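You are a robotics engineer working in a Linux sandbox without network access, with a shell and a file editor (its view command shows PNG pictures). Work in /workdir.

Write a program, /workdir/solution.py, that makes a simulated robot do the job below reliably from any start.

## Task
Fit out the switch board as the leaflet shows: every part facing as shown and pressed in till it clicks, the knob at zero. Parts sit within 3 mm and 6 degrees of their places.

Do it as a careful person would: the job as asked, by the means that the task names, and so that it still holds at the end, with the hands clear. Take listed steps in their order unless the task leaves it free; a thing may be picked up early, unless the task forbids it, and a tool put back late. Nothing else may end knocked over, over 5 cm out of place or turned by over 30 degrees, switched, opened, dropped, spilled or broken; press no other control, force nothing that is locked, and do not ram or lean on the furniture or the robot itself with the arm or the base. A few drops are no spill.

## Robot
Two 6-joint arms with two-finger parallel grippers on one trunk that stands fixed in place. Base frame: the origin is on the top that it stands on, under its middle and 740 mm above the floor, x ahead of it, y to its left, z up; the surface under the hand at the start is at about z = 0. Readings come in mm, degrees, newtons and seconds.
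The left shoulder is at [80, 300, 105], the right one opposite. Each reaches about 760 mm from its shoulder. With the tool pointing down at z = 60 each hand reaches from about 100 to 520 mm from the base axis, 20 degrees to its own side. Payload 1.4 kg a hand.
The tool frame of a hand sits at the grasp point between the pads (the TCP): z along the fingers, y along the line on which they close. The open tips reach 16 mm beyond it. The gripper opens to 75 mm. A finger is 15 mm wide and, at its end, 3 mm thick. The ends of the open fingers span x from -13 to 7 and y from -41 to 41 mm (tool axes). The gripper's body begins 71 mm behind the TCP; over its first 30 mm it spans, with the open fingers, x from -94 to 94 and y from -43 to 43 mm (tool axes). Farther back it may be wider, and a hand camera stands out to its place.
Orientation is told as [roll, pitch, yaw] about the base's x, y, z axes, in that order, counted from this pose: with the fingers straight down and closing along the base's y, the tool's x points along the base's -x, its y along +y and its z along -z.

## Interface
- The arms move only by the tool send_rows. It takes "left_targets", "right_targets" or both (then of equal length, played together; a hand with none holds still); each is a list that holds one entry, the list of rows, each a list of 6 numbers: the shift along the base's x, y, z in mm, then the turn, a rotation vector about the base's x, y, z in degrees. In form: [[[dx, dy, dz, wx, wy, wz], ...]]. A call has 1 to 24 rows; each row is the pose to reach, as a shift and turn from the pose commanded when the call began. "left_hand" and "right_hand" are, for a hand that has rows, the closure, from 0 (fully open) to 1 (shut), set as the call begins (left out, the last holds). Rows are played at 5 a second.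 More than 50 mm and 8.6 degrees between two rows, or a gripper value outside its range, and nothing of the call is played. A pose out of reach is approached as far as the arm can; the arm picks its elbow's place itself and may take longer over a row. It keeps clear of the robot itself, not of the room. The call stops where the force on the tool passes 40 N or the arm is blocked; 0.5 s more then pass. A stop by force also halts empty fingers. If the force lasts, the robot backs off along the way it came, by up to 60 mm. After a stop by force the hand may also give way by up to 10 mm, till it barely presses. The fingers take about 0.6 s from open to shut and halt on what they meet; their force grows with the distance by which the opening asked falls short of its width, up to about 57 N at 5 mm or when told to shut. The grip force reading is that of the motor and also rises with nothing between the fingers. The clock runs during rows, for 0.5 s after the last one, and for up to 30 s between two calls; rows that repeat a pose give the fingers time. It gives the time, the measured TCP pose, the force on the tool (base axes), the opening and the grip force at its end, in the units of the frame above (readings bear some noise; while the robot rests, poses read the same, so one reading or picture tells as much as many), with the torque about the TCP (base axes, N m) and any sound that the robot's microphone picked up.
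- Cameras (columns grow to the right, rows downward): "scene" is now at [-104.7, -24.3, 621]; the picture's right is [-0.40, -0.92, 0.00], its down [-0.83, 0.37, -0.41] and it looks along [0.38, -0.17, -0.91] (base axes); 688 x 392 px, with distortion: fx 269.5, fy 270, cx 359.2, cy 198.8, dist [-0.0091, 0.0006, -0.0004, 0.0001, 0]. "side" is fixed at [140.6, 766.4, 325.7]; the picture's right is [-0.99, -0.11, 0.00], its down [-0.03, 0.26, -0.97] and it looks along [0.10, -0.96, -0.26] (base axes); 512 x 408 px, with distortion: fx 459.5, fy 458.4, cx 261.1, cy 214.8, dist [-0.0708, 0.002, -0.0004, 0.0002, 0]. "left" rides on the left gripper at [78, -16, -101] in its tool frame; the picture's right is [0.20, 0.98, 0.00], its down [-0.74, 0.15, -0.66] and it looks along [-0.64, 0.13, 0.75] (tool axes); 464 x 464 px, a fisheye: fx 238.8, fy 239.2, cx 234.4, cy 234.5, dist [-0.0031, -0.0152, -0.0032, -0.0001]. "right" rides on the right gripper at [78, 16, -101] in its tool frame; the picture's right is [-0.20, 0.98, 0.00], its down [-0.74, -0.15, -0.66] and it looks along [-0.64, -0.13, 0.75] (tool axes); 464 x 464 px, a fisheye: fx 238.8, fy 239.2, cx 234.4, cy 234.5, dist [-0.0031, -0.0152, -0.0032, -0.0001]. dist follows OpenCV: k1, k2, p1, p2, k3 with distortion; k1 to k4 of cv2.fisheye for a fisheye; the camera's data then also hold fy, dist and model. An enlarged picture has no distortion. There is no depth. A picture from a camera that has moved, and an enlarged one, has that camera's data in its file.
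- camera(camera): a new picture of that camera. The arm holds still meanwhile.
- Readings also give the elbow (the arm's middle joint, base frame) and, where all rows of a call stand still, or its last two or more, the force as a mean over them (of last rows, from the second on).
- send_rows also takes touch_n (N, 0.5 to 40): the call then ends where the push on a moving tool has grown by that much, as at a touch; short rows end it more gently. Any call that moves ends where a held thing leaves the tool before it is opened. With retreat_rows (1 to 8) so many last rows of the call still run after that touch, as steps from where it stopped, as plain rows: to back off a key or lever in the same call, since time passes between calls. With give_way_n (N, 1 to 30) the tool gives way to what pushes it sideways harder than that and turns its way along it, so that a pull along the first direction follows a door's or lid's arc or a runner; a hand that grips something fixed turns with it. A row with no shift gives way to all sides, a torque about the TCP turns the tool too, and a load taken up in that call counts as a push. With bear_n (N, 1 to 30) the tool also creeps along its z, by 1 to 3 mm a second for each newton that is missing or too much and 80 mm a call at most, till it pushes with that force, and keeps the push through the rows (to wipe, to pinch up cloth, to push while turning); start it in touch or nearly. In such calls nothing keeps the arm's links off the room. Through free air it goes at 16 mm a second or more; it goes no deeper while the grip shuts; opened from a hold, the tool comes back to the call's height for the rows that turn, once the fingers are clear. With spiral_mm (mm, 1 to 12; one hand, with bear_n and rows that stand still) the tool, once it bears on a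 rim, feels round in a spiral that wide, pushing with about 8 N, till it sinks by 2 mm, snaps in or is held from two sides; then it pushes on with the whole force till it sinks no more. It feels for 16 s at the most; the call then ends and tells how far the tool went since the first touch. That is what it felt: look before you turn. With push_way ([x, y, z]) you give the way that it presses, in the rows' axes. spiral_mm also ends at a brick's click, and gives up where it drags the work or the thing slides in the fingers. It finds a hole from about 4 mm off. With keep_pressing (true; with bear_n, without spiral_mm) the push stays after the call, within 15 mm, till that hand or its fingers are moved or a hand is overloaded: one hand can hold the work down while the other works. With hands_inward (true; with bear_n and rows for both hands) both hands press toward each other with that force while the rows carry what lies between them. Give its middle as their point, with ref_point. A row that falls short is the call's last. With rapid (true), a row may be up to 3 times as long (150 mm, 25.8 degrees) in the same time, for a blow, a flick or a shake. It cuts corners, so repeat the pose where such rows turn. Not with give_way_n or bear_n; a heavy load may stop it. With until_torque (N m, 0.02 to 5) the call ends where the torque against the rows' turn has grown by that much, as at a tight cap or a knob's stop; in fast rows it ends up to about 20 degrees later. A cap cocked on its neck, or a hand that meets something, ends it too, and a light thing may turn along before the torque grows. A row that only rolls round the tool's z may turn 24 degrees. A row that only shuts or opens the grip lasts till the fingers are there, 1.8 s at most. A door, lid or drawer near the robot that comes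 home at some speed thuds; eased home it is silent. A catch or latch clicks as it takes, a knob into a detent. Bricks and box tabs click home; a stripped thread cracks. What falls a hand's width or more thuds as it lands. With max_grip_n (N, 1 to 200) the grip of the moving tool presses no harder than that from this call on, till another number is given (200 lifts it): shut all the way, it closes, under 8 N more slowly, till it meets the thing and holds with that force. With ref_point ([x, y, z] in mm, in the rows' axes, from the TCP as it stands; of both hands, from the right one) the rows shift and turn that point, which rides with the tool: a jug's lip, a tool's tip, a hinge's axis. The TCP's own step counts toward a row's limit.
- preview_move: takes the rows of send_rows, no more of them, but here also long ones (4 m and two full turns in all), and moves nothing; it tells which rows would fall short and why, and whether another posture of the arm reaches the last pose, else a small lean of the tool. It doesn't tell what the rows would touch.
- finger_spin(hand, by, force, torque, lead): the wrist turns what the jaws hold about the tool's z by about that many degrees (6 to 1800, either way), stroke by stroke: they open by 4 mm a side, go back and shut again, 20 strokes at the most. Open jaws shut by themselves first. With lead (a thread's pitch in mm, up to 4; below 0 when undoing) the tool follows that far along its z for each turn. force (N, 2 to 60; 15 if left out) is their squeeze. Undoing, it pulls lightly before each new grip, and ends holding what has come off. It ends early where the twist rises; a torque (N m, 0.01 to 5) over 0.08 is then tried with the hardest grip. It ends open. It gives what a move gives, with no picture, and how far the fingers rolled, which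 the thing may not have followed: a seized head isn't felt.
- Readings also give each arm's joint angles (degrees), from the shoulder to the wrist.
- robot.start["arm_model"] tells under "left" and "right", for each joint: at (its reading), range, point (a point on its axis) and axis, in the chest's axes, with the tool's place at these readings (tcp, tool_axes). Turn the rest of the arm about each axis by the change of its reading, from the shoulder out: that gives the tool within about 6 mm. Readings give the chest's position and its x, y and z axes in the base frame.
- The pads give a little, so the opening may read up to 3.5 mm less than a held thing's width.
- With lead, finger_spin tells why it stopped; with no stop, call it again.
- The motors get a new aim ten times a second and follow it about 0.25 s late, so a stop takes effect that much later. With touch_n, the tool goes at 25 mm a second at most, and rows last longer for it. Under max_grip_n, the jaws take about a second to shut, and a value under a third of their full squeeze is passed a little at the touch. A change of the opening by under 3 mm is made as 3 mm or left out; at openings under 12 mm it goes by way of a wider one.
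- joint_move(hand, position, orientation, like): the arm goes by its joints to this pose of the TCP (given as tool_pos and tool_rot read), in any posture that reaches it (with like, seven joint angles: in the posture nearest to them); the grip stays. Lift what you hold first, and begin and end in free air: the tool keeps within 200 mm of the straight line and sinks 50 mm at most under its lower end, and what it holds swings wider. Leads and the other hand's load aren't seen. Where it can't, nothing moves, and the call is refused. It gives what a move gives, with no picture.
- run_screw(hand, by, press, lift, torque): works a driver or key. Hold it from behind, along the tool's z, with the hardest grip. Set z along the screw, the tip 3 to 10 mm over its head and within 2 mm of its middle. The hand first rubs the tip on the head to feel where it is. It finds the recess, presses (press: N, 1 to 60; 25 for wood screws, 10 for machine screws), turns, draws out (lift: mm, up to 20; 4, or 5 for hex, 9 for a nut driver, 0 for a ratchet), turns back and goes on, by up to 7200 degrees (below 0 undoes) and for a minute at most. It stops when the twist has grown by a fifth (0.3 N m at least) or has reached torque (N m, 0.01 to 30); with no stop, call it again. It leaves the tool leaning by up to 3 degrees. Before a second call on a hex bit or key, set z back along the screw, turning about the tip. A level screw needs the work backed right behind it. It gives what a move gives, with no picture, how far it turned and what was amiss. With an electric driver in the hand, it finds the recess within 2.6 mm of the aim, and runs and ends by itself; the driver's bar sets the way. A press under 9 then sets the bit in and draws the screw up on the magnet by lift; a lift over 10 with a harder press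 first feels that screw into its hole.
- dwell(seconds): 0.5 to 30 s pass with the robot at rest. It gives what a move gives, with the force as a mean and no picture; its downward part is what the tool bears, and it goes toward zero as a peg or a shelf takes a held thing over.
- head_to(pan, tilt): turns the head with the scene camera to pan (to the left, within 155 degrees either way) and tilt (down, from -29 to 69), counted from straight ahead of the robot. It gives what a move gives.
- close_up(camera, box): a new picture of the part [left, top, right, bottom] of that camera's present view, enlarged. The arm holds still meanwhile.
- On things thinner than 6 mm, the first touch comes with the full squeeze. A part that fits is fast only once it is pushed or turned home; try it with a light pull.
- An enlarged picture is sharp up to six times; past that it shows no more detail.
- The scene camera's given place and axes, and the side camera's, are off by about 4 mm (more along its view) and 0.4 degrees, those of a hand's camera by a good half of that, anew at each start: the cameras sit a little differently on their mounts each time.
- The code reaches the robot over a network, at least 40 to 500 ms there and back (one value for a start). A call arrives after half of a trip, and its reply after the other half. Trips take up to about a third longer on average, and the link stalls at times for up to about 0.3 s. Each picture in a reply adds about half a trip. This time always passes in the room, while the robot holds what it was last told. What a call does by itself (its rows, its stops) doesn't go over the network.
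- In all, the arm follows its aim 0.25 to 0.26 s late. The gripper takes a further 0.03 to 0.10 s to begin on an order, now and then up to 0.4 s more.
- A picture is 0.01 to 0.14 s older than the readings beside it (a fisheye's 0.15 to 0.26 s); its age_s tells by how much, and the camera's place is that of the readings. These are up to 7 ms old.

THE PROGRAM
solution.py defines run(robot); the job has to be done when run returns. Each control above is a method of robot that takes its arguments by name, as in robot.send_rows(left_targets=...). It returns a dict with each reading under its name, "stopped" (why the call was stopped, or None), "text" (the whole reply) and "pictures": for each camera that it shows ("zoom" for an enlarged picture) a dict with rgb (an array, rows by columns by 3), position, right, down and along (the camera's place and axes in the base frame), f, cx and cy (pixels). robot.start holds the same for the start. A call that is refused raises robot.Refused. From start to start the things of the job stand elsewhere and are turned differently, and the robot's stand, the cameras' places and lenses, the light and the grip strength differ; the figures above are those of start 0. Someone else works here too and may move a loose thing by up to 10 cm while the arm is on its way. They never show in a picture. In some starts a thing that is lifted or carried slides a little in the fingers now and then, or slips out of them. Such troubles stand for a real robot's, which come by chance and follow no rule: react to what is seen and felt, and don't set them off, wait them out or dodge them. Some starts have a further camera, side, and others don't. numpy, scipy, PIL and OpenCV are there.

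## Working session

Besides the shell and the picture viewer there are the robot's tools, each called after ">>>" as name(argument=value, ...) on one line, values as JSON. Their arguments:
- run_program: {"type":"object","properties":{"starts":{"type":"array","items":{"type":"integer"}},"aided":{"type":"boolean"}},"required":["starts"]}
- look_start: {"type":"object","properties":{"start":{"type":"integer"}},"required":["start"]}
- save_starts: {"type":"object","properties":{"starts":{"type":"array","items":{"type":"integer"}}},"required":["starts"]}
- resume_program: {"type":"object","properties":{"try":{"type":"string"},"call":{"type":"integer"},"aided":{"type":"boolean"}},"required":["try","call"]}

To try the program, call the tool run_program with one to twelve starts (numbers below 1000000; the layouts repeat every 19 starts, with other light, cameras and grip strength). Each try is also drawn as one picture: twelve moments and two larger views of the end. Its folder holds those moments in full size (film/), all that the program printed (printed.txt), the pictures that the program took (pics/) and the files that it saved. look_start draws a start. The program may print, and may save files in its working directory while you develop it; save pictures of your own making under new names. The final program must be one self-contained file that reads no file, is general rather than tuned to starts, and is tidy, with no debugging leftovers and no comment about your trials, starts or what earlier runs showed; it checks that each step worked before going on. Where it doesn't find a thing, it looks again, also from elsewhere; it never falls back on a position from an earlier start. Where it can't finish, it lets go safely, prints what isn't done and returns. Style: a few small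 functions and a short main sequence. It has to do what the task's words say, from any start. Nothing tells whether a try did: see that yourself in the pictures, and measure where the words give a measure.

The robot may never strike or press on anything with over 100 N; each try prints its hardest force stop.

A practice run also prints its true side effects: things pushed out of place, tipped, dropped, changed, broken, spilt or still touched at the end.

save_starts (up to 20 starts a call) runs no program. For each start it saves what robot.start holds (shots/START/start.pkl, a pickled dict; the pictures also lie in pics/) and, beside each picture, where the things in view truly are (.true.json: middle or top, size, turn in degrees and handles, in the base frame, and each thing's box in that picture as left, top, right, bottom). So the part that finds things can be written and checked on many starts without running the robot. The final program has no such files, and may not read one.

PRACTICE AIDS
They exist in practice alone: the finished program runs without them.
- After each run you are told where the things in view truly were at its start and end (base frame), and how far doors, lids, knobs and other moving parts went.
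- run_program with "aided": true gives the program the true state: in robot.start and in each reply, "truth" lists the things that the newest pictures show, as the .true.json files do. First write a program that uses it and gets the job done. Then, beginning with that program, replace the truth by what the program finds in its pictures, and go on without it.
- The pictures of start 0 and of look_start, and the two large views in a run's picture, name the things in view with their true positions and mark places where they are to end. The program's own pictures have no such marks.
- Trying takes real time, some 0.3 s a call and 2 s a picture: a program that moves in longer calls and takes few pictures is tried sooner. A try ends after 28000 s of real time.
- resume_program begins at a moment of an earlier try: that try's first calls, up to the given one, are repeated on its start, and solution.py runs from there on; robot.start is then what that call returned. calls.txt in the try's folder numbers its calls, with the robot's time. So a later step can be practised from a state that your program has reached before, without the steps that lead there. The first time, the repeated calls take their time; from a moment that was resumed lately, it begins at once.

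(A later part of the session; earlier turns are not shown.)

```bash
cd /workdir && cat src/70_flow.py
```

```text
# ---------------------------------------------------------------- the job

# A part is taken at the height grip. Its foot is lined up at the height hover in the board, begins to go in at mouth, is led to
# entry, is in once it is below deep, and is home at seat. It is pressed on its top by the fingers, spread by that much, or else
# while they hold it.
Handling = namedtuple("Handling", "grip hover mouth entry deep seat top spread")
MODULE = Handling(28.6, 55, 38, 25, 35.5, 14, 36, 0)
HANDLING = dict(
    switch=MODULE, geyser=MODULE, pilot=MODULE, socket=MODULE._replace(top=33),
    fuse=MODULE._replace(top=33, spread=22), regulator=MODULE._replace(top=33, spread=26),
    cover=Handling(11.2, 61, 47, 41.5, 46, 38, 8, 0),
    carrier=Handling(24, 54, 47, 36, 44.8, 33, None, None),
    knob=Handling(12, 63, 57, 48, 55.2, 47.5, None, None),
    lamp=Handling(27, 54, 47, 36, 44.8, 33, None, None))
LEAFLET = [("switch", -2.5, 1), ("switch", -1.5, 1), ("switch", -0.5, 1), ("switch", 0.5, 1), ("switch", 2.5, -1),
           ("socket", 1, -1), ("regulator", 2, 1), ("geyser", -0.5, -1), ("pilot", -1.5, -1), ("fuse", -2.5, -1),
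           ("cover", 0, 0), ("carrier", -2.5, -1), ("knob", 2, 1), ("lamp", 1, -1)]

# The tool's lean and the least bend of the elbow with which a part may be taken.
EASY = [(14, 40), (8, 40), (20, 40), (2, 40), (-4, 40)]
ANYHOW = EASY + [(26, 40), (32, 40), (-14, 40), (20, 0), (26, 0), (32, 0), (-26, 0)]


def sideways(miss, part):
    """How far a small step takes the mating faces of a part sideways."""
    return np.hypot(norm(miss[:2]), np.radians(miss[5]) * (0.6 * part.shape.radius if part else 20))


def thickness(kind, hold):
    """How thick a part is between the fingers; the cover is taken by its middle bar."""
    return 21.5 if kind == "cover" else 2 * SHAPES[kind].half_size[round(abs(hold[1, 1]))]


class Job:
    def __init__(self, robot):
        self.robot, self.hands = robot, [Hand(robot, "left"), Hand(robot, "right")]
        self.loose, self.things, self.box = [kind for kind, _, _ in LEAFLET], [], Thing("box", np.eye(4))
        self.on_board, self.setbacks = False, 0

    @property
    def holder(self):
        return next((hand for hand in self.hands if hand.held), None)

    def use(self, user):
        """Gives one hand, or none, the work space: any other is parked at its side."""
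        for hand in self.hands:
            if hand is not user:
                hand.park()

    def enlarged(self, whole, spots):
        """Close views through the head's camera that show these places."""
        corner, done = np.array(whole.rgb.shape[1::-1]) - 1, []
        for spot in spots:
            if whole.holds(whole.project(spot)) and all(norm(spot - other) > 100 for other in done):
                done.append(spot)
                half = 0.18 * corner
                middle = np.clip(whole.project(spot), half, corner - half)
                view = View(self.robot.close_up(camera="scene", box=[*(middle - half), *(middle + half)])["pictures"]["zoom"])
                view.T = whole.T @ inv(View(whole.data).T) @ view.T
                yield view

    def sightings(self, view, kinds, spare=10):
        found = []
        for kind, count in Counter(kinds).items():
            model = Thing(kind, shift(z=FEET.get(kind, 4)), self.box.own if kind == "box" else None)
            face = "board" if kind == "box" and "cover" not in self.loose else kind
            found += [(score, thing, view.T[:3, 3]) for score, thing in sightings(view, model, face, count + spare)]
        return found

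    def sweeps(self, wanted):
        """Rounds of sightings: from the head, of the likely places and then of all, and at last from each hand."""
        likely = [t.T[:3, 3] for t in self.things if t.kind != "tray" and not tray_under(t, self.things)]
        for pan in (0, 20, -20):
            self.use(None)
            self.robot.head_to(pan=pan, tilt=55)
            whole = View(self.robot.camera(camera="scene")["pictures"]["scene"])
            big = self.sightings(whole, FURNISHINGS, 0)
            fit(whole, np.array([2, 2, 10, 0.3, 0.3, 0.1]), {t: LEVEL for _, t, _ in big}, reaches=(4, 4, 3, 3, 2, 2, 1.5, 1.5))
            everywhere = [np.array([x, y + 8 * pan, 0]) for x in (200, 450) for y in (-260, 0, 260)]
            views = self.enlarged(whole, [t.T[:3, 3] for _, t, _ in big] + likely + (everywhere if pan else []))
            yield big + [found for view in views for found in self.sightings(view, wanted)]
        for hand, way in zip(self.hands, (1, -1)):
            for x, y in ((330, 380), (330, 130), (200, 60)):
                self.use(hand)
                hand.travel(pose((x, y * way, 190)) @ DOWN)
                yield self.sightings(look(hand, self.things), wanted)

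    def survey(self):
        """Finds the board, the trays and the parts that are still to be fitted."""
        held, seen = [hand.held for hand in self.hands if hand.held], []
        wanted = FURNISHINGS + self.loose[len(held):]
        for hand in self.hands:
            hand.sightings = []
        for found in self.sweeps(wanted):
            seen += found
            self.things = select(seen, wanted)
            missing = Counter(wanted) - Counter(t.kind for t in self.things)
            if not missing:
                self.box = next(t for t in self.things if t.kind == "box")
                for _, thing, eye in seen:
                    if thing in self.things and thing.kind in HANDLING:
                        thing.T = upright(thing, self.things, yaw_of(self.box.T), eye)
                self.things += held
                return
        raise Lost("not found: " + ", ".join(missing))

    def holds(self, kind, places, stances, across=False):
        """The hands, and the tool's poses on a part, that get it to all these places; the handiest come first."""
        turns = range(0, 360, 20 if kind in ROUND else 90 if across else 180)
        twist = (0, 45, -45)[self.setbacks % 3]
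        hands = sorted(self.hands, key=lambda hand: hand.parked)[::-1 if self.setbacks % 2 else 1]
        for x, (tilt, bend), hand in product((14, -36, 36) if kind == "cover" else (0,), stances, hands):
            holds = [tool_at(shift(x, 0, HANDLING[kind].grip + 0.14 * (max(tilt, 0) - 14)), PAD, turn, tilt) for turn in turns]
            holds = [hold for hold in holds if all(hand.reaches(T @ hold, bend) for T in places)]
            holds.sort(key=lambda hold: max(abs(hand.chain.inverse(T @ hold)[0][5] - twist) for T in places))
            for hold in holds[::2 if kind in ROUND else 1]:
                self.use(hand)
                if hand.stays_clear([T @ hold for T in places]):
                    yield hand, hold

    def grasps(self, part, places, stances, across=False):
        """The holds for which the fingers also find room beside the part."""
        return (choice for choice in self.holds(part.kind, [part.T, *places], stances, across) if self.opening(part, choice[1]))

    def opening(self, part, hold):
        """How wide the fingers may open beside a part's neighbours, if at all."""
        half = thickness(part.kind, hold) / 2
        for play in (9, 7, 5, 3.5)[min(self.setbacks // 2, 2):]:
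            backs = carry(part.T @ hold, [(x, side * (half + play + 6), 5) for x in (-14, -4, 6) for side in (-1, 1)])
            if all(t.gap(backs) > 2 for t in self.things if t.kind in HANDLING and t is not part):
                return 2 * (half + play)
        return 2 * (half + play) if self.setbacks > 1 else None

    def free_spots(self, part):
        """Places on the bare table in front of the robot, the roomiest first."""
        def room(xy):
            return min(60, norm(xy) - 90, *(t.gap([*xy, 0]) for t in self.things if t is not part))
        spots = [xy for xy in product(range(120, 330, 25), range(-140, 141, 35)) if room(xy) > 35]
        return [pose((*xy, 0), yaw_of(self.box.T)) for xy in sorted(spots, key=lambda xy: 0.1 * abs(xy[1]) - room(xy))]

    def miss(self, hand, goal, target):
        """Looks, and tells the step from the held part, or else the pads, to where they are to be."""
        look(hand, self.things, target)
        if target and target.match < 0.35:
            raise Lost(f"the {target.kind} isn't where it was")
        if hand.held:
            examine(hand, self.things)
        point = hand.grip if hand.held else shift(*PAD)
        return step_to(hand.T @ point, goal() @ point)

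    def approach(self, hand, goal, target, width=None):
        """Takes the tool to above a pose and looks."""
        self.use(hand)
        hand.travel(goal(), width)
        self.miss(hand, goal, target)

    def align(self, hand, goal, target, tolerance):
        """Brings the tool to a pose that follows what the hand sees."""
        for attempt in range(9):
            hand.settle(goal())
            miss = self.miss(hand, goal, target)
            if sideways(miss, hand.held) < tolerance * (1 + 0.08 * attempt) and norm(miss[3:]) < 2 * tolerance:
                return
        if sideways(miss, hand.held) > tolerance + 4:
            raise Lost(f"the {hand.side} hand doesn't come to its place")

    def pick(self, part, hand, hold):
        width, opening = thickness(part.kind, hold), self.opening(part, hold)
        above = shift(z=part.shape.height - HANDLING[part.kind].grip + 14)
        self.approach(hand, lambda: part.T @ hold, part, opening)
        self.align(hand, lambda: above @ part.T @ hold, part, (opening - width) / 9 + 0.2)
        hand.move(part.T @ hold, pace=6)
        miss = self.miss(hand, lambda: part.T @ hold, part)
        if norm(miss[:2]) > 6 or miss[2] < -6:
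            raise Mishap(f"the fingers don't get round the {part.kind}")
        grip = squared(part.kind, inv(hand.T) @ part.T)
        hand.jaws(0)
        if abs(hand.width - width) > 4:
            hand.jaws(opening)
            raise Lost(f"the fingers missed the {part.kind}")
        hand.held, hand.grip, hand.grasped, self.on_board = part, grip, hand.width, False
        hand.rise()
        examine(hand, self.things)

    def let_go(self, hand):
        hand.held.T, hand.held = hand.T @ hand.grip, None
        hand.jaws(hand.width + 10)
        hand.move(shift(z=35) @ hand.T, pace=10)

    def set_down(self, hand, spot):
        part = hand.held
        self.approach(hand, lambda: spot @ inv(hand.grip), None)
        self.align(hand, lambda: shift(z=15) @ spot @ inv(hand.grip), None, 4.0)
        hand.move(shift(z=-1.5) @ spot @ inv(hand.grip), pace=4)
        self.let_go(hand)
        part.T = pose((*part.T[:2, 3], 0), yaw_of(part.T))
        look(hand, self.things, part)

    def relay(self, part, goal):
        """Takes a part to where a hand that gets to its place can take it."""
        spots = [spot @ pose(yaw=turn) for turn in (0, 50, -50) for spot in self.free_spots(part)[:6]]
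        spots = [spot for spot in spots if any(self.holds(part.kind, [spot, goal], EASY))]
        for hand, hold in self.grasps(part, [], ANYHOW, across=True):
            for spot in spots:
                if hand.reaches(spot @ hold, 40) and hand.stays_clear([spot @ hold]):
                    self.pick(part, hand, hold)
                    return self.set_down(hand, spot)

    def fetch(self, part, goal):
        """Takes a part in a hand that gets it to its place."""
        choice = next(self.grasps(part, [goal], EASY), None)
        if not choice and part.kind not in ("cover", *IN_HOLDERS):
            self.relay(part, goal)
        choice = choice or next(self.grasps(part, [goal], ANYHOW), None)
        if not choice:
            raise Lost(f"the {part.kind} is out of reach")
        self.pick(part, *choice)

    def insert(self, hand, seat):
        """Leads the held part into its place, lifting it for a new try where it misses."""
        part, handling, lead = hand.held, HANDLING[hand.held.kind], np.zeros(2)

        def tool(height):
            return self.box.T @ at_height(seat, height) @ inv(hand.grip)
        self.approach(hand, lambda: tool(handling.hover), self.box)
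        for attempt in range(9):
            self.align(hand, lambda: shift(*lead) @ tool(handling.hover), self.box, 1.1)
            hand.move(tool(handling.mouth + 4), pace=3)
            miss = self.miss(hand, lambda: tool(handling.mouth + 4), self.box)
            if sideways(miss, part) < 1.3 + 0.1 * attempt:
                hand.move(tool(handling.mouth + 1), tool(handling.entry), pace=3)
                miss = self.miss(hand, lambda: tool(handling.deep), self.box)
                if miss[2] > -0.2 * attempt:
                    return
            lead = np.clip(lead + 0.3 * miss[:2], -1, 1)
            hand.move(tool(handling.hover + 4), pace=8)
        raise Mishap(f"the {part.kind} doesn't go in")

    def bear_down(self, hand, T, point):
        """Presses ever harder till the part clicks; tells whether it did."""
        for newtons in (10, 15, 20, 25):
            if self.clicks or not hand.push(T, point, newtons):
                break
        else:
            if not self.clicks:
                hand.send([hand.aim] * 10, bear_n=30, push_way=[0, 0, -1])
        hand.push(T, point, 0)
        return self.clicks

    @property
    def clicks(self):
        return sum(hand.clicks for hand in self.hands)

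    def over(self, kind, seat):
        """Takes a hand to above a part's place, unless it is there; returns it, and the tool's turn."""
        hand, hold = next(self.holds(kind, [self.box.T @ seat], ANYHOW), (None, None))
        if not hand:
            raise Lost(f"the place of the {kind} is out of reach")
        if norm(step_to(hand.T, shift(z=40) @ self.box.T @ seat @ hold) * LEVER) > 50:
            self.approach(hand, lambda: self.box.T @ seat @ hold, self.box)
        return hand, shift(*-hold[:3, 3]) @ hold

    def lies_in(self, hand, part, seat):
        """Finds how a part lies that was let go at its place, and tells whether it has sunk in."""
        rest, handling = [t for t in self.things if t is not part], HANDLING[part.kind]
        view = look(hand, rest)
        guesses = [part.placed(self.box.T @ at_height(seat, z)) for z in np.arange(handling.seat, handling.mouth + 4, 3)]
        for guess in guesses:
            fit(view, FIXED, {guess: np.array([1, 1, 2, 2, 2, 2])}, rest)
        best = max(guesses, key=lambda t: t.match)
        if best.match < 0.35:
            self.on_board = False
            raise Lost(f"the {part.kind} isn't in its place")
        part.T = best.T
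        off = inv(self.box.T @ seat) @ part.T
        return off[2, 3] + np.radians(lean_of(off)) * 0.6 * part.shape.radius < 5.5

    def put_in(self, part, seat):
        if not self.holder:
            self.fetch(part, self.box.T @ seat)
        hand = self.holder
        for each in self.hands:
            each.clicks = 0
        self.insert(hand, seat)
        if HANDLING[part.kind].top is None and not self.bear_down(hand, self.box.T @ shift(z=1.5) @ seat @ inv(hand.grip), hand.grip[:3, 3]):
            raise Mishap(f"the {part.kind} doesn't click")
        self.on_board = True
        self.let_go(hand)
        if not self.clicks and not self.lies_in(hand, part, seat):
            raise Mishap(f"the {part.kind} lies on top of its place")

    def place(self, kind, seat):
        """Puts a part into its place in the board."""
        parts = [self.holder.held] if self.holder else [t for t in self.things if t.kind == kind]
        part = min(parts, key=lambda t: norm(t.T[:2, 3] - self.box.T[:2, 3]))
        if not (self.on_board and self.lies_in(self.over(kind, seat)[0], part, seat)):
            self.put_in(part, seat)
        self.things.remove(part)
        self.loose.remove(kind)
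        self.box.own, self.on_board = self.box.shape.joined(part.shape, seat), False

    def press(self, kind, seat):
        """Presses a part that lies in its place, unless it has clicked."""
        if self.clicks:
            return
        handling, (hand, turned) = HANDLING[kind], self.over(kind, seat)

        def tool(height=0.0):
            return self.box.T @ seat @ shift(z=handling.top + 1.5 + height) @ turned @ shift(*-TIP)
        hand.jaws(handling.spread)
        self.align(hand, lambda: tool(SHAPES[kind].height - handling.top + 8), self.box, 2.5)
        hand.move(tool(-2), pace=4)
        self.bear_down(hand, tool(), TIP)
        hand.move(tool(35), pace=12)
        if not self.clicks:
            raise Mishap(f"the {kind} doesn't click")

    def persist(self, step, *arguments):
        """Does a step, and after a mishap tries it anew, looking for things again where they are lost."""
        lost = not self.things
        for self.setbacks in range(6):
            try:
                if lost:
                    self.survey()
                return step(*arguments)
            except (Mishap, self.robot.Refused) as mishap:
                print(mishap)
                lost = isinstance(mishap, Lost) and not self.on_board
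                for hand in self.hands:
                    with suppress(Mishap):
                        hand.rise()
        raise Mishap("too many setbacks")

    def fit_part(self, kind, column, row):
        seat = shift(column * PITCH, row * ROW, HANDLING[kind].seat)
        self.persist(self.place, kind, seat)
        self.persist(self.press, kind, seat)

    def withdraw(self):
        """Sets down what is still held and takes the hands away."""
        with suppress(Mishap, self.robot.Refused):
            if hand := self.holder:
                spots = [spot for spot in self.free_spots(hand.held) if hand.reaches(spot @ inv(hand.grip))]
                self.set_down(hand, (spots + [hand.held.T])[0])
        with suppress(Mishap, self.robot.Refused):
            self.use(None)


def run(robot):
    job = Job(robot)
    for done, step in enumerate(LEAFLET):
        try:
            job.fit_part(*step)
        except Mishap:
            print("Not done:", ", ".join(kind for kind, _, _ in LEAFLET[done:]))
            break
    else:
        print("All parts have clicked home.")
    job.withdraw()
```

```bash
cd /workdir && cat src/10_geom.py src/20_models.py
```

```text
"""Fits out a modular switch board with two arms, guided by the head camera and the hand cameras."""
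from collections import Counter, namedtuple
from contextlib import suppress
from itertools import product

import cv2
import numpy as np
from scipy.spatial import ConvexHull
from scipy.spatial.transform import Rotation


# ---------------------------------------------------------------- poses

def pose(xyz=(0, 0, 0), yaw=0.0, pitch=0.0, roll=0.0):
    T = np.eye(4)
    T[:3, :3] = Rotation.from_euler("xyz", [roll, pitch, yaw], degrees=True).as_matrix()
    T[:3, 3] = xyz
    return T


def shift(x=0.0, y=0.0, z=0.0):
    return pose((x, y, z))


def inv(T):
    return np.linalg.inv(T)


def carry(T, points):
    return np.asarray(points, float) @ T[:3, :3].T + T[:3, 3]


def moved(T, step):
    """T shifted (mm) and turned about its own origin (degrees), both along the outer frame's axes."""
    U = T.copy()
    U[:3, 3] += step[:3]
    U[:3, :3] = Rotation.from_rotvec(step[3:], degrees=True).as_matrix() @ T[:3, :3]
    return U


def step_to(T, U):
    """The step for which moved(T, step) is U."""
    return np.r_[U[:3, 3] - T[:3, 3], Rotation.from_matrix(U[:3, :3] @ T[:3, :3].T).as_rotvec(degrees=True)]


def parts_of(step, mm, degrees):
    """Into how many parts a step is to be cut so that none is longer than this."""
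    return int(max(norm(step[:3]) / mm, norm(step[3:]) / degrees)) + 1


def yaw_of(T):
    return np.degrees(np.arctan2(T[1, 0], T[0, 0]))


def lean_of(T):
    return np.degrees(np.arccos(np.clip(T[2, 2], -1, 1)))


def unit(v):
    return v / np.maximum(np.linalg.norm(v, axis=-1, keepdims=True), 1e-9)


def norm(v):
    return float(np.linalg.norm(v))


# ---------------------------------------------------------------- shapes
# A thing's frame: x along the rows, y toward the board's upper edge, z out of its face, origin under its foot.
# A tint is the direction in RGB in which a piece differs from what surrounds it; ANY is any contrast.

LIGHT, DARK, ANY = (0.4, 0.5, 0.77), (-0.58, -0.58, -0.58), (0, 0, 0)
REDDER, YELLOWER, GREENER = (0.85, -0.35, -0.4), (0.65, 0.5, -0.57), (-0.6, -0.3, -0.74)
BLUER, PURPLER, BRASS = (0.1, 0.5, 0.86), ANY, ANY


def oblong(w, l, x=0.0, y=0.0):
    return np.array([[-w, -l], [w, -l], [w, l], [-w, l]]) / 2 + [x, y]


def disc(d, x=0.0, y=0.0, n=24):
    a = np.arange(n) * 2 * np.pi / n
    return np.c_[np.cos(a), np.sin(a)] * d / 2 + [x, y]


def stack(*layers):
    """The corners of a convex body, given as (outline, height) layers."""
    return np.vstack([np.c_[outline, np.full(len(outline), z)] for outline, z in layers])


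def block(outline, z0, z1, bevel=0.0):
    inner = outline - bevel * (np.sign(outline - outline.mean(0)) if len(outline) == 4 else unit(outline - outline.mean(0)))
    return stack((outline, z0), (outline, z1 - bevel), (inner, z1))


def ball(width, height, n):
    return stack(*[(disc(width * np.cos(a), n=4 * n), height / 2 * np.sin(a)) for a in np.linspace(-np.pi / 2, np.pi / 2, 2 * n + 1)])


class Shape:
    """Convex bodies and flat marks, kept as points along their edges and as half spaces that hide things."""

    def __init__(self, spacing=1.5):
        self.spacing, self.rows, self.bodies = spacing, [], []

    def _edge(self, a, b, n1, n2, inside, tint):
        length = norm(b - a)
        n = max(1, int(length / self.spacing))
        if length > 0.7:
            self.rows += [np.r_[a + (b - a) * (i + 0.5) / n, (b - a) / length, n1, n2, inside, tint] for i in range(n)]

    def body(self, corners, tint=None):
        hull = ConvexHull(corners)
        self.bodies.append((np.unique(hull.equations.round(5), axis=0), corners))
        for i, j in ([] if tint is None else np.argwhere(hull.neighbors > np.arange(len(hull.neighbors))[:, None])):
            n1, n2 = hull.equations[i, :3], hull.equations[hull.neighbors[i, j], :3]
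            if n1 @ n2 < 0.9999:
                self._edge(*corners[np.delete(hull.simplices[i], j)], n1, n2, corners.mean(0), tint)
        return self

    def mark(self, outline, z, tint, T=np.eye(4)):
        corners = carry(T, stack((outline, z)))
        for a, b in zip(corners, np.roll(corners, 1, 0)):
            self._edge(a, b, T[:3, 2], -T[:3, 2], corners.mean(0), tint)
        return self

    def done(self):
        """Drops the edges along which two bodies join."""
        rows = np.array(self.rows).reshape(-1, 6, 3)
        for a, b in ((2, 3), (3, 2)):
            for planes, _ in self.bodies:
                probes = rows[:, 0] + 0.3 * rows[:, a] - 0.1 * rows[:, b]
                rows = rows[np.any(probes @ planes[:, :3].T + planes[:, 3] > 0, 1) | (np.sum(rows[:, a] * rows[:, b], 1) < -0.999)]
        self.rows = rows
        return self

    @property
    def height(self):
        return max(corners[:, 2].max() for _, corners in self.bodies)

    @property
    def radius(self):
        return np.linalg.norm(self.rows[:, 0, :2], axis=1).max()

    @property
    def half_size(self):
        return np.abs(self.rows[:, 0, :2]).max(0)

    def joined(self, other, T):
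        """This shape with another fixed to it at pose T."""
        both, rows = Shape(), other.rows @ T[:3, :3].T
        rows[:, [0, 4]] += T[:3, 3]
        rows[:, 5] = other.rows[:, 5]
        both.rows = np.concatenate([self.rows, rows])
        both.bodies = self.bodies + [(planes @ inv(T), carry(T, corners)) for planes, corners in other.bodies]
        return both


G = dict(bc=1.58, bh=3.3, bw=19.35, bl=40.14, pw=21.68, pl=44.25, pz=24.63, bev=0.05, rw=18.5, rl=38.57, rz=36.04, ra=5.57, mw=12.46, ml=4.52, my=14.29, lw=13.43, ll=23.37, lz=36.32, fh=9.64, eh=8.04, ey=10.98, sh=6.24, sx=9.49, sy=-11.01, gx=-13.75, gy=19.36, gw=12.14, gl=4.06, sp=6.98, xw=200.0, xl=150.0, xz=35.09, sw=20.56, sl=40.9, pitch=22.5, row=34.0, ly=65.95, lbw=60.31, lbl=11.5, cw=136.95, cl=46.64, kd=26.69, kt=26.87, kz=5.62, kb=1.44, kmw=3.15, kml=11.0, kmy=6.77, fd=16.91, fz=13.98, fb=0.91, nw=40.03, nl=41.88, nz0=13.79, nz1=33.32, nb=4.08, nd=32.22, nh=14.71, npe=7.0, np=4.66, npc=0.05, nph=0.69, fp=8.01, fpc=0.74, fph=0.8, cW=220.0, cL=170.39, cb=0.2, cz=7.41, tw=246, tl=256, tr=11.5, tz=17, tb=2, ndb=31.91, bw2=41.81, pw2=44.27)
PITCH, ROW, BOX_TOP, SHOULDER, FACE = 22.5, 34.0, 38.0, 25.0, 33.0


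def module(wide, tint):
    w, l, c = G['bw2'] if wide else G['bw'], G['bl'], G['bc']
    s = Shape().body(stack((oblong(w - 2 * c, l - 2 * c), 0), (oblong(w, l), G['bh']), (oblong(w, l), G['pz'])), ANY)
    return s.body(block(oblong(G['pw2'] if wide else G['pw'], G['pl']), G['pz'], FACE, G['bev']), tint)


def rocker(tint, mark_tint):
    T = pose((0, 0, G['rz']), roll=G['ra'])
    s = module(False, tint).body(carry(T, block(oblong(G['rw'], G['rl']), -5, 0, 0.3)), tint)
    return s.mark(oblong(G['mw'], G['ml'], 0, G['my']), 0.1, mark_tint, T)


def finger(side):
    """One finger in the tool's axes, with its pad at y = 0."""
    layers = [(np.array([[back, inner], [front, inner], [front, outer], [back, outer]]) * [1, side], z) for z, back, front, inner, outer in [
        (16, -4, 5.7, 0.3, 2.7), (14.5, -7.7, 5.9, 0.3, 3.3), (-11, -29.4, 5.8, 1, 7.9), (-28, -45.5, 6.1, 2.4, 14.6), (-52, -95, 8, 2, 25), (-62, -95, 8, 2, 25)]]
    s = Shape(1.0).body(stack(*layers[:3]), DARK).body(stack(*layers[2:4]), DARK).body(stack(*layers[3:5])).body(stack(*layers[4:]))
    s.rows = [row for row in s.rows if abs(row[5]) > 0.1 or row[2] > 15]
    return s


def make_shapes():
    box = Shape(2.5).body(block(oblong(G['xw'], G['xl']), G['xz'], BOX_TOP), DARK).body(block(oblong(203, 153), 0, 35))
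    box.mark(oblong(G['lbw'], G['lbl'], 0, G['ly']), BOX_TOP, YELLOWER)
    for x, y, wide in [(-2.5, 1, 0), (-1.5, 1, 0), (-.5, 1, 0), (.5, 1, 0), (2, 1, 1), (-2.5, -1, 0), (-1.5, -1, 0), (-.5, -1, 0), (1, -1, 1), (2.5, -1, 0)]:
        box.mark(oblong(G['sw'] + wide * G['pitch'], G['sl'], x * G['pitch'], y * G['row']), BOX_TOP, ANY)
    socket = module(True, LIGHT).mark(disc(G['eh'], 0, G['ey']), FACE, DARK)
    for x in (-1, 1):
        socket.mark(disc(G['sh'], x * G['sx'], G['sy']), FACE, DARK)
    regulator = module(True, BLUER).mark(oblong(G['gw'], G['gl'], G['gx'], G['gy']), FACE, REDDER)
    regulator.body(block(disc(G['sp'], n=12), FACE, 43, 0.5), DARK)
    core = block(oblong(G['nw'] - 2 * G['nb'], G['nl'] - 2 * G['nb']), G['nz0'] + G['nb'], G['nz1'] - G['nb'])
    lamp = Shape().body((core[:, None] + ball(2 * G['nb'], 2 * G['nb'], 3)).reshape(-1, 3), PURPLER)
    lamp.body(ball(G['nd'], 2 * G['nh'], 6) + [0, 0, 51 - G['nh']], LIGHT).mark(disc(G['ndb'], n=32), G['nz1'], LIGHT)
    for d, x, y in [(G['npe'], 0, 11), (G['np'], -9.5, -11), (G['np'], 9.5, -11)]:
        lamp.body(stack((disc(d - 2 * G['npc'], x, y, 12), 0), (disc(d, x, y, 12), G['nph']), (disc(d, x, y, 12), G['nz0'])), BRASS)
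    carrier = Shape().body(block(disc(G['fd']), G['fz'], 30, G['fb']), ANY)
    carrier.body(stack((disc(G['fp'] - 2 * G['fpc'], n=16), 0), (disc(G['fp'], n=16), G['fph']), (disc(G['fp'], n=16), G['fz'])), BRASS)
    knob = Shape().body(block(disc(G['kd']), 0, G['kz']), ANY).body(block(disc(G['kt']), G['kz'], 17, G['kb']), ANY)
    knob.mark(oblong(G['kmw'], G['kml'], 0, G['kmy']), 17, LIGHT)
    cover, cw, cl, W, L = Shape(2.5), G['cw'], G['cl'], G['cW'], G['cL'] / 2
    for w, l, x, y in [(W, 2 * ROW - cl, 0, 0)] + [p for k in (-1, 1) for p in [
            (W, L - ROW - cl / 2, 0, k * (L + ROW + cl / 2) / 2), ((W - cw) / 2, cl, k * (W + cw) / 4, ROW), ((W - cw) / 2, cl, k * (W + cw) / 4, -ROW)]]:
        cover.body(block(oblong(w, l, x, y), 0, G['cz']), ANY)
    rims = [((oblong(G['tw'] - 2 * G['tr'], G['tl'] - 2 * G['tr'])[:, None] + disc(2 * r, n=16)).reshape(-1, 2), z) for r, z in ((G['tr'] - G['tb'], 0), (G['tr'], G['tz']))]
    tray = Shape(4).body(stack(*rims), (-0.85, -0.5, 0))
    tray.bodies = []
    shapes = dict(cover=cover, tray=tray,
        box=box, switch=rocker(LIGHT, (0, -0.7, -0.7)), geyser=rocker(REDDER, (0, 0.7, 0.7)), socket=socket, regulator=regulator,
        pilot=module(False, LIGHT).body(block(oblong(G['lw'], G['ll']), FACE, G['lz'], 0.5), GREENER),
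        fuse=module(False, YELLOWER).mark(disc(G['fh']), FACE, DARK), lamp=lamp, knob=knob, palm=Shape().body(block(oblong(112, 90, -39), -140, -60)), finger=finger(1), thumb=finger(-1),
        carrier=carrier)
    return {kind: shape.done() for kind, shape in shapes.items()}


SHAPES = make_shapes()


class Thing:
    def __init__(self, kind, T, own=None):
        self.kind, self.T, self.own, self.match, self.seen = kind, T, own, 0.0, 0

    def placed(self, T):
        return Thing(self.kind, T, self.own)

    @property
    def shape(self):
        return self.own or SHAPES[self.kind]

    def gap(self, points):
        """How far the nearest of these points lies outside this thing, seen from above."""
        return np.linalg.norm(np.maximum(np.abs(carry(inv(self.T), points)[..., :2]) - self.shape.half_size, 0), axis=-1).min()
```

```bash
cd /workdir && cat src/30_fit.py src/35_find.py
```

```text
# ---------------------------------------------------------------- pictures and edge fitting

class View:
    """A picture with its camera; T is the camera's pose in the world and is refined by fit().

    riders are the things that move with the camera, in its own axes."""

    def __init__(self, picture):
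        self.data, self.rgb = picture, np.asarray(picture["rgb"])
        self.smooth = cv2.GaussianBlur(self.rgb.astype(np.float32), (0, 0), 0.7)
        self.T = np.eye(4)
        self.T[:3, :3] = Rotation.from_matrix(np.array([picture[k] for k in ("right", "down", "along")]).T).as_matrix()
        self.T[:3, 3] = picture["position"]
        self.fisheye = picture.get("model") == "fisheye"
        self.riders = []

    def project(self, points):
        d, (x, y, z) = self.data, np.moveaxis(carry(inv(self.T), points), -1, 0)
        if self.fisheye:
            r = np.hypot(x, y) + 1e-9
            a = np.minimum(np.arctan2(r, z), 1.35)
            scale = a * np.polyval(list(d["dist"])[::-1] + [1], a * a) / r
            x, y = x * scale, y * scale
        else:
            k1, k2, p1, p2, _ = d.get("dist", np.zeros(5))
            x, y = x / np.maximum(z, 1), y / np.maximum(z, 1)
            r2 = np.minimum(x * x + y * y, 4)
            scale = 1 + k1 * r2 + k2 * r2 * r2
            x, y = x * scale + 2 * p1 * x * y + p2 * (r2 + 2 * x * x), y * scale + 2 * p2 * x * y + p1 * (r2 + 2 * y * y)
        return np.stack([d["cx"] + d["f"] * x, d["cy"] + d.get("fy", d["f"]) * y], -1)

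    def holds(self, uv, margin=4):
        h, w = self.rgb.shape[:2]
        ok = (uv[..., 0] > margin) & (uv[..., 0] < w - margin) & (uv[..., 1] > margin) & (uv[..., 1] < h - margin)
        return ok & (np.linalg.norm(uv - [self.data["cx"], self.data["cy"]], axis=-1) < 0.52 * w if self.fisheye else True)

    def colours(self, uv, image=None):
        flat = uv.reshape(len(uv), -1, 2).astype(np.float32)
        found = cv2.remap(self.smooth if image is None else image, flat, None, cv2.INTER_LINEAR, borderMode=cv2.BORDER_REPLICATE)
        return found.reshape(uv.shape[:-1] + (-1,))


def hidden(points, eye, things, margin=-0.15):
    """Which points lie behind a body of one of the things, seen from eye."""
    out = np.zeros(len(points), bool)
    for thing in things:
        p, e = carry(inv(thing.T), points), carry(inv(thing.T), eye)
        rays = unit(p - e)
        for planes, corners in thing.shape.bodies:
            centre = corners.mean(0)
            near = np.flatnonzero(~out & (np.linalg.norm(np.cross(rays, centre - e), axis=1) < np.linalg.norm(corners - centre, axis=1).max() + 2))
            height, slope = p[near] @ planes[:, :3].T + planes[:, 3] - margin, (e - p[near]) @ planes[:, :3].T
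            t = -height / np.where(np.abs(slope) < 1e-9, 1e-9, slope)
            enter, leave = np.where(slope < 0, t, 0).max(1, initial=0), np.where(slope >= 0, t, 1).min(1, initial=1)
            out[near] = enter < leave
    return out


def outline(view, thing, others):
    """The rows of a thing's shape that lie on a visible outline."""
    rows, eye = thing.shape.rows, carry(inv(thing.T), view.T[:3, 3])
    ray = eye - rows[:, 0]
    rows = rows[(np.sum(ray * rows[:, 2], 1) > 0) != (np.sum(ray * rows[:, 3], 1) > 0)]
    rows = rows[view.holds(view.project(carry(thing.T, rows[:, 0])))]
    rows = rows[~hidden(carry(inv(view.T) @ thing.T, rows[:, 0]), np.zeros(3), view.riders, 1.0)]
    return rows[~hidden(carry(thing.T, rows[:, 0]), view.T[:3, 3], [thing] + [o for o in others if o is not thing])]


def trace(view, T, rows):
    """World points, their pixels, the inward normals there, and pixels along the normal per mm of world shift."""
    points = carry(T, rows[:, 0])
    uv = view.project(points)
    slopes = np.stack([view.project(points + 0.1 * axis) - uv for axis in np.eye(3)], -1) * 10
    along = unit(np.einsum("nij,nj->ni", slopes, rows[:, 1] @ T[:3, :3].T))
    normal = along[:, ::-1] * [1, -1]
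    normal *= np.where(np.einsum("ni,nij,nj->n", normal, slopes, carry(T, rows[:, 4]) - points) < 0, -1, 1)[:, None]
    return points, uv, normal, np.einsum("ni,nij->nj", normal, slopes)


def contrast(change, tint):
    """How much a colour change across an edge looks like that edge."""
    signed = np.sum(change * tint, -1)
    return np.where(np.any(tint != 0, -1), np.maximum(signed, 0), 0.8 * np.linalg.norm(change, axis=-1))


def find_edges(view, uv, normal, tint, reach):
    """For each point, the offset along its normal to the likeliest edge within reach, and that edge's weight."""
    s = np.arange(-reach - 1.5, reach + 1.6, 0.5)
    line = uv[:, None] + s[None, :, None] * normal[:, None]
    along = (normal[:, ::-1] * [1, -1])[:, None]
    profile = sum(view.colours(line + k * along) for k in (-1.3, 0, 1.3)) / 3
    strength = contrast(profile[:, 4:] - profile[:, :-4], tint[:, None])
    relative = strength / (profile[:, 2:-2].mean(-1) + 25)
    peak = (strength[:, 1:-1] >= strength[:, :-2]) & (strength[:, 1:-1] > strength[:, 2:])
    worth = peak * relative[:, 1:-1] ** 2 / (relative[:, 1:-1] ** 2 + 0.12 ** 2)
    best, n = np.argmax(worth * np.exp(-0.5 * (s[3:-3] / (0.7 * reach)) ** 2), 1), np.arange(len(uv))
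    a, b, c = strength[n, best], strength[n, best + 1], strength[n, best + 2]
    return s[3:-3][best] + 0.25 * np.clip((a - c) / np.minimum(a - 2 * b + c, -1e-6), -1, 1), worth[n, best]


def fit(view, slack, free, others=(), reaches=(5, 4, 3, 2, 1.5, 1.5), anchors=None):
    """Refines the camera's pose and those of the free things so that their outlines lie on the picture's edges.

    slack is how far the camera may be off and free maps each thing to its own: 6 numbers in mm and degrees."""
    things = list(free)
    everything = things + [o for o in others if o not in free]
    start = [(anchors or {}).get(t, t.T).copy() for t in [view] + things]
    prior = 1 / np.concatenate([slack] + [free[t] for t in things]) ** 2
    for turn, reach in enumerate(reaches):
        if turn % 2 == 0:
            rows = [outline(view, t, everything) for t in things]
        blocks, found = [], []
        for k, t in enumerate(things):
            t.seen, t.match = len(rows[k]), 0.0
            if t.seen:
                points, uv, normal, slope = trace(view, t.T, rows[k])
                offset, weight = find_edges(view, uv, normal, rows[k][:, 5], reach)
                J = np.zeros((len(uv), len(prior)))
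                J[:, :6] = -np.c_[slope, np.radians(np.cross(points - view.T[:3, 3], slope))]
                J[:, 6 * k + 6:6 * k + 12] = np.c_[slope, np.radians(np.cross(points - t.T[:3, 3], slope))]
                blocks.append(J)
                found.append(np.c_[offset, weight])
                t.match = float(np.mean(weight * np.exp(-0.5 * (offset / 1.0) ** 2)))
        if not blocks:
            return
        J, (offset, weight) = np.vstack(blocks), np.vstack(found).T
        back = np.concatenate([step_to(now, was) for now, was in zip([view.T] + [t.T for t in things], start)])
        step = np.zeros(len(prior))
        for scale in np.array([0.8, 0.5, 0.35, 0.3]) * reach:
            w = weight / (1 + ((offset - J @ step) / scale) ** 2) ** 2 / (0.4 * reach) ** 2
            step = np.linalg.solve(J.T @ (J * w[:, None]) + np.diag(prior), J.T @ (w * offset) + prior * back)
        view.T = moved(view.T, step[:6])
        for k, t in enumerate(things):
            t.T = moved(t.T, step[6 * k + 6:6 * k + 12])


def total_match(things):
    return sum(t.match * t.seen for t in things) / max(sum(t.seen for t in things), 1)


def likely_steps(view, things, others, slack):
    """The steps of the camera, within slack, that bring the things' outlines best onto edges, patch by patch."""
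    parts = [(t, outline(view, t, others)) for t in things]
    parts = [(*trace(view, t.T, rows)[:3], rows[:, 5], np.full(len(rows), k)) for k, (t, rows) in enumerate(parts) if len(rows)]
    if not parts:
        return []
    points, uv, normal, tint, owner = (np.concatenate(p)[::1 + sum(map(len, p)) // 700] for p in zip(*parts))
    patch = np.unique(np.c_[owner, uv // 70], axis=0, return_inverse=True)[1].ravel()
    member = (patch == np.arange(patch.max() + 1)[:, None]).astype(np.float32)
    centres = member @ points / member.sum(1)[:, None]
    slopes = np.stack([view.project(carry(view.T @ inv(moved(view.T, 0.1 * e)), centres)) - view.project(centres) for e in np.eye(6)], -1) * 10
    pace = np.clip(2.5 * np.median(np.linalg.norm(slopes * slack, axis=2)) / 18, 1.0, 4.0)
    soft = np.log(cv2.GaussianBlur(view.smooth, (0, 0), 0.6 * pace) + 25)
    spots = uv[:, None] + pace * np.stack(np.meshgrid(*[np.arange(-18, 19)] * 2), -1).reshape(1, -1, 2)
    strength = contrast(view.colours(spots + pace * normal[:, None], soft) - view.colours(spots - pace * normal[:, None], soft), tint[:, None])
    maps = (member @ (strength / (strength + 0.25))).reshape(-1, 37, 37) / member.sum(1)[:, None, None]
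    maps = (maps - maps.mean((1, 2), keepdims=True)).clip(0) ** 2 * member.sum(1)[:, None, None] / len(uv)
    rng = np.random.default_rng(0)
    swarms = rng.normal(size=(4, 2000, 6)) * np.array([0.5, 1, 1, 1.3])[:, None, None]
    for blur in (2.0, 1.5, 1.0, 0.7, 0.5, 0.5):
        table = np.pad([cv2.GaussianBlur(m, (0, 0), blur) for m in maps], [(0, 0), (1, 1), (1, 1)])
        u, v = np.rint(np.einsum("pij,snj->isnp", slopes * slack / pace, swarms) + 19).astype(int).clip(0, 38)
        score = np.log(table[np.arange(len(maps)), v, u].sum(-1) + 1e-9) - 0.02 * np.sum(swarms ** 2, -1)
        best = np.take_along_axis(swarms, np.argsort(-score)[:, :30, None], 1)
        a, b, c = (best[:, rng.integers(30, size=1000)] for _ in range(3))
        swarms = np.concatenate([best, a + 0.5 * (b - c) + 0.05 * blur * rng.normal(size=a.shape)], 1)
    return best[:, 0] * slack


FIXED = np.full(6, 1e-3)


def locate_camera(view, things, others, slack):
    """Finds the camera's pose from things whose places are known; returns how well they match."""
    start, best, tried = view.T.copy(), (-1.0, view.T.copy()), []
    for step in [np.zeros(6), *likely_steps(view, things, others, slack)]:
        if all(np.abs((step - other) / slack).max() > 0.3 for other in tried):
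            tried.append(step)
            view.T = moved(start, step)
            fit(view, slack, {t: FIXED for t in things}, others, (5, 4, 3, 2), {view: start})
            best = max(best, (total_match(things), view.T.copy()), key=lambda b: b[0])
    view.T = best[1]
    return best[0]


def locate_thing(view, thing, others, slack):
    """Finds a thing near its supposed place, by the step of the camera that would make it match."""
    camera = view.T
    locate_camera(view, [thing], others, slack)
    thing.T, view.T = camera @ inv(view.T) @ thing.T, camera


# ---------------------------------------------------------------- finding things by their colours

PAINTS = dict(table=(180, 165, 137), blue=(57, 76, 93), white=(232, 235, 235), sky=(181, 210, 230), red=(208, 72, 69),
              orange=(190, 98, 80), pink=(190, 122, 118), yellow=(216, 197, 91), green=(58, 173, 87), purple=(126, 91, 161),
              black=(56, 58, 61), hole=(90, 90, 88), tan=(197, 175, 121))

# The height of a thing's face above its foot, and the patches of paint on that face, each painted over those before.
FACES = dict(
    box=(38, [("black", oblong(200, 150)), (None, oblong(140, 116)), ("yellow", oblong(56, 8, 0, 66))]),
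    board=(46, [("tan", oblong(220, 170)), (None, oblong(140, 116)), ("white", oblong(86, 36, -22, 34)), ("red", oblong(16, 36, -11, -34))]),
    tray=(12, [("blue", oblong(246, 256)), (None, oblong(218, 228))]),
    cover=(8, [("tan", oblong(220, 170)), ("blue", oblong(134, 44, 0, 34)), ("blue", oblong(134, 44, 0, -34))]),
    switch=(37.4, [("white", oblong(20, 42)), ("orange", oblong(10, 2, 0, 14.2))]),
    geyser=(37.4, [("red", oblong(20, 42)), ("white", oblong(10, 2, 0, 14.2))]),
    pilot=(35, [("white", oblong(20, 42)), ("green", oblong(12, 22))]),
    fuse=(33, [("yellow", oblong(20, 42)), (None, disc(10))]),
    socket=(33, [("white", oblong(43, 43)), ("hole", disc(5, 0, 11)), ("hole", disc(3.5, -9.5, -11)), ("hole", disc(3.5, 9.5, -11))]),
    regulator=(33, [("sky", oblong(43, 43)), (None, disc(16)), ("pink", oblong(10, 2, -13.8, 19.3))]),
    lamp=(35, [("purple", oblong(39, 41)), (None, disc(36)), ("white", disc(16))]),
    carrier=(29, [("black", disc(15))]),
    knob=(17, [("black", disc(25)), ("white", oblong(1, 9, 0, 7))]))
FEET = dict(box=0, tray=0, cover=24, carrier=6, lamp=6)
FURNISHINGS, IN_HOLDERS = ["box", "tray", "tray"], ("carrier", "lamp")
PERIODS = dict(tray=180, pilot=180, fuse=180, cover=180, lamp=90, carrier=90)
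LEVEL = np.array([6, 6, 0.05, 0.02, 0.02, 5])


def likeness(rgb, paint, tolerance=1.0):
    """How much colours look like a paint, from 0 to 1; shade counts for less than hue."""
    wanted = np.log(np.add(PAINTS[paint], 10))
    off = np.log(rgb + 10) - wanted
    shade = off.mean(-1)
    hue = np.linalg.norm(off - shade[..., None], axis=-1) / (0.08 + 0.2 * norm(wanted - wanted.mean()))
    return np.exp(-0.5 * (hue ** 2 + (shade / 0.4) ** 2) / tolerance ** 2).astype(np.float32)


def from_above(view, z, pace):
    """The points of the level z that a view shows, and their colours as they would be in a standard light."""
    points = np.stack(np.broadcast_arrays(np.arange(0, 800, pace), np.arange(-750, 750, pace)[:, None], z), -1)
    uv = view.project(points)
    shown = view.holds(uv) & (carry(inv(view.T), points)[..., 2] > 20)
    part = np.ix_(shown.any(1), shown.any(0))
    rgb = view.colours(uv[part]) * shown[part][..., None]
    for tolerance, share in ((2.5, 45), (0.8, 70), (0.7, 70)):
        bare = rgb[::3, ::3][likeness(rgb[::3, ::3], "table", tolerance) > 0.6]
        rgb *= PAINTS["table"] / np.percentile(bare, share, axis=0) if len(bare) else 1
    return points[part], rgb


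def masks(patches, T, size, pace):
    """The paint of each patch, with the cells that it covers in a grid when the face lies at pose T."""
    labels = np.zeros(size, np.uint8)
    for k, (_, outline) in enumerate(patches):
        cv2.fillConvexPoly(labels, np.rint(carry(T, stack((outline, 0)))[:, :2] * 16 / pace).astype(np.int32), k + 1, shift=4)
    return [(paint, labels == k + 1) for k, (paint, _) in enumerate(patches) if paint]


def sightings(view, model, face, count):
    """Things like the model, at its height, that a view shows; each comes with how well its edges and paints agree."""
    (height, patches), foot = FACES[face], model.T[2, 3]
    paint, rim = patches[0]
    radius = np.linalg.norm(rim, axis=1).max()
    pace = max(1.5, radius / 40)
    points, rgb = from_above(view, foot + height, pace)
    maps = {p: likeness(rgb, p, 1.1 if p == paint else 1.6) for p, _ in patches if p}
    halo = [(paint, rim + 6 * pace * unit(rim)), (None, rim + 2 * pace * unit(rim))]
    n, yaws, scores = int(radius / pace) + 7, range(0, PERIODS.get(face, 360), 10 if pace < 2 else 4), []
    for yaw in yaws:
        around, body, *marks = [cv2.filter2D(maps[p], -1, np.float32(cells) / cells.sum(), borderType=cv2.BORDER_CONSTANT)
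                                for p, cells in masks(halo + patches, pose((n * pace, n * pace, 0), yaw), (2 * n + 1,) * 2, pace)]
        scores.append((body - around) * (0.1 + np.mean(marks, 0) if marks else 1))
    best, turn = np.max(scores, 0), np.argmax(scores, 0)
    for _ in range(count):
        cell = np.unravel_index(best.argmax(), best.shape)
        if best[cell] < 0.02:
            return
        best[np.linalg.norm(points - points[cell], axis=-1) < 0.7 * radius] = -1
        thing = model.placed(pose((*points[cell][:2], foot), yaws[turn[cell]]))
        fit(view, FIXED, {thing: LEVEL}, reaches=(7, 6, 5, 4, 3, 2, 1.5, 1.5))
        painted = [np.percentile(likeness(rgb[cells], p, 1.6), 65) if cells.any() else 0
                   for p, cells in masks(patches, shift(*-points[0, 0]) @ thing.T, rgb.shape[:2], pace)]
        shown = view.holds(view.project(carry(thing.T, thing.shape.rows[:, 0]))).mean()
        yield thing.match * min(painted) * shown ** 2, thing


def select(seen, wanted):
    """The best of the sightings that can all be true, as many of each kind as are wanted."""
    def clash(a, b):
        return (a.kind == "tray") == (b.kind == "tray") and any(p.gap(q.T[:3, 3]) < 0.8 * q.shape.half_size.min() for p, q in ((a, b), (b, a)))
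    found = []
    for score, thing, _ in sorted(seen, key=lambda s: (s[1].kind not in FURNISHINGS, -s[0])):
        upheld = thing.kind not in IN_HOLDERS or tray_under(thing, found)
        if score > (0.3 if thing.kind == "tray" else 0.42) and upheld and not any(clash(thing, other) for other in found):
            found += [thing] * (sum(other.kind == thing.kind for other in found) < wanted.count(thing.kind))
    return found


def tray_under(thing, things):
    return next((t for t in things if t.kind == "tray" and t.gap(thing.T[:3, 3]) == 0), None)


def upright(thing, things, up, eye):
    """A part's pose on what it stands on; of the turns that look alike, the one nearest to up is taken."""
    tray, yaw, period = tray_under(thing, things), yaw_of(thing.T), PERIODS.get(thing.kind, 360)
    if thing.kind == "carrier":
        yaw = yaw_of(tray.T)
    foot = thing.T[:3, 3]
    if not tray:
        foot = foot - (foot - eye) * foot[2] / (foot - eye)[2]
    return pose(foot, up + (yaw - up + period / 2) % period - period / 2)
```

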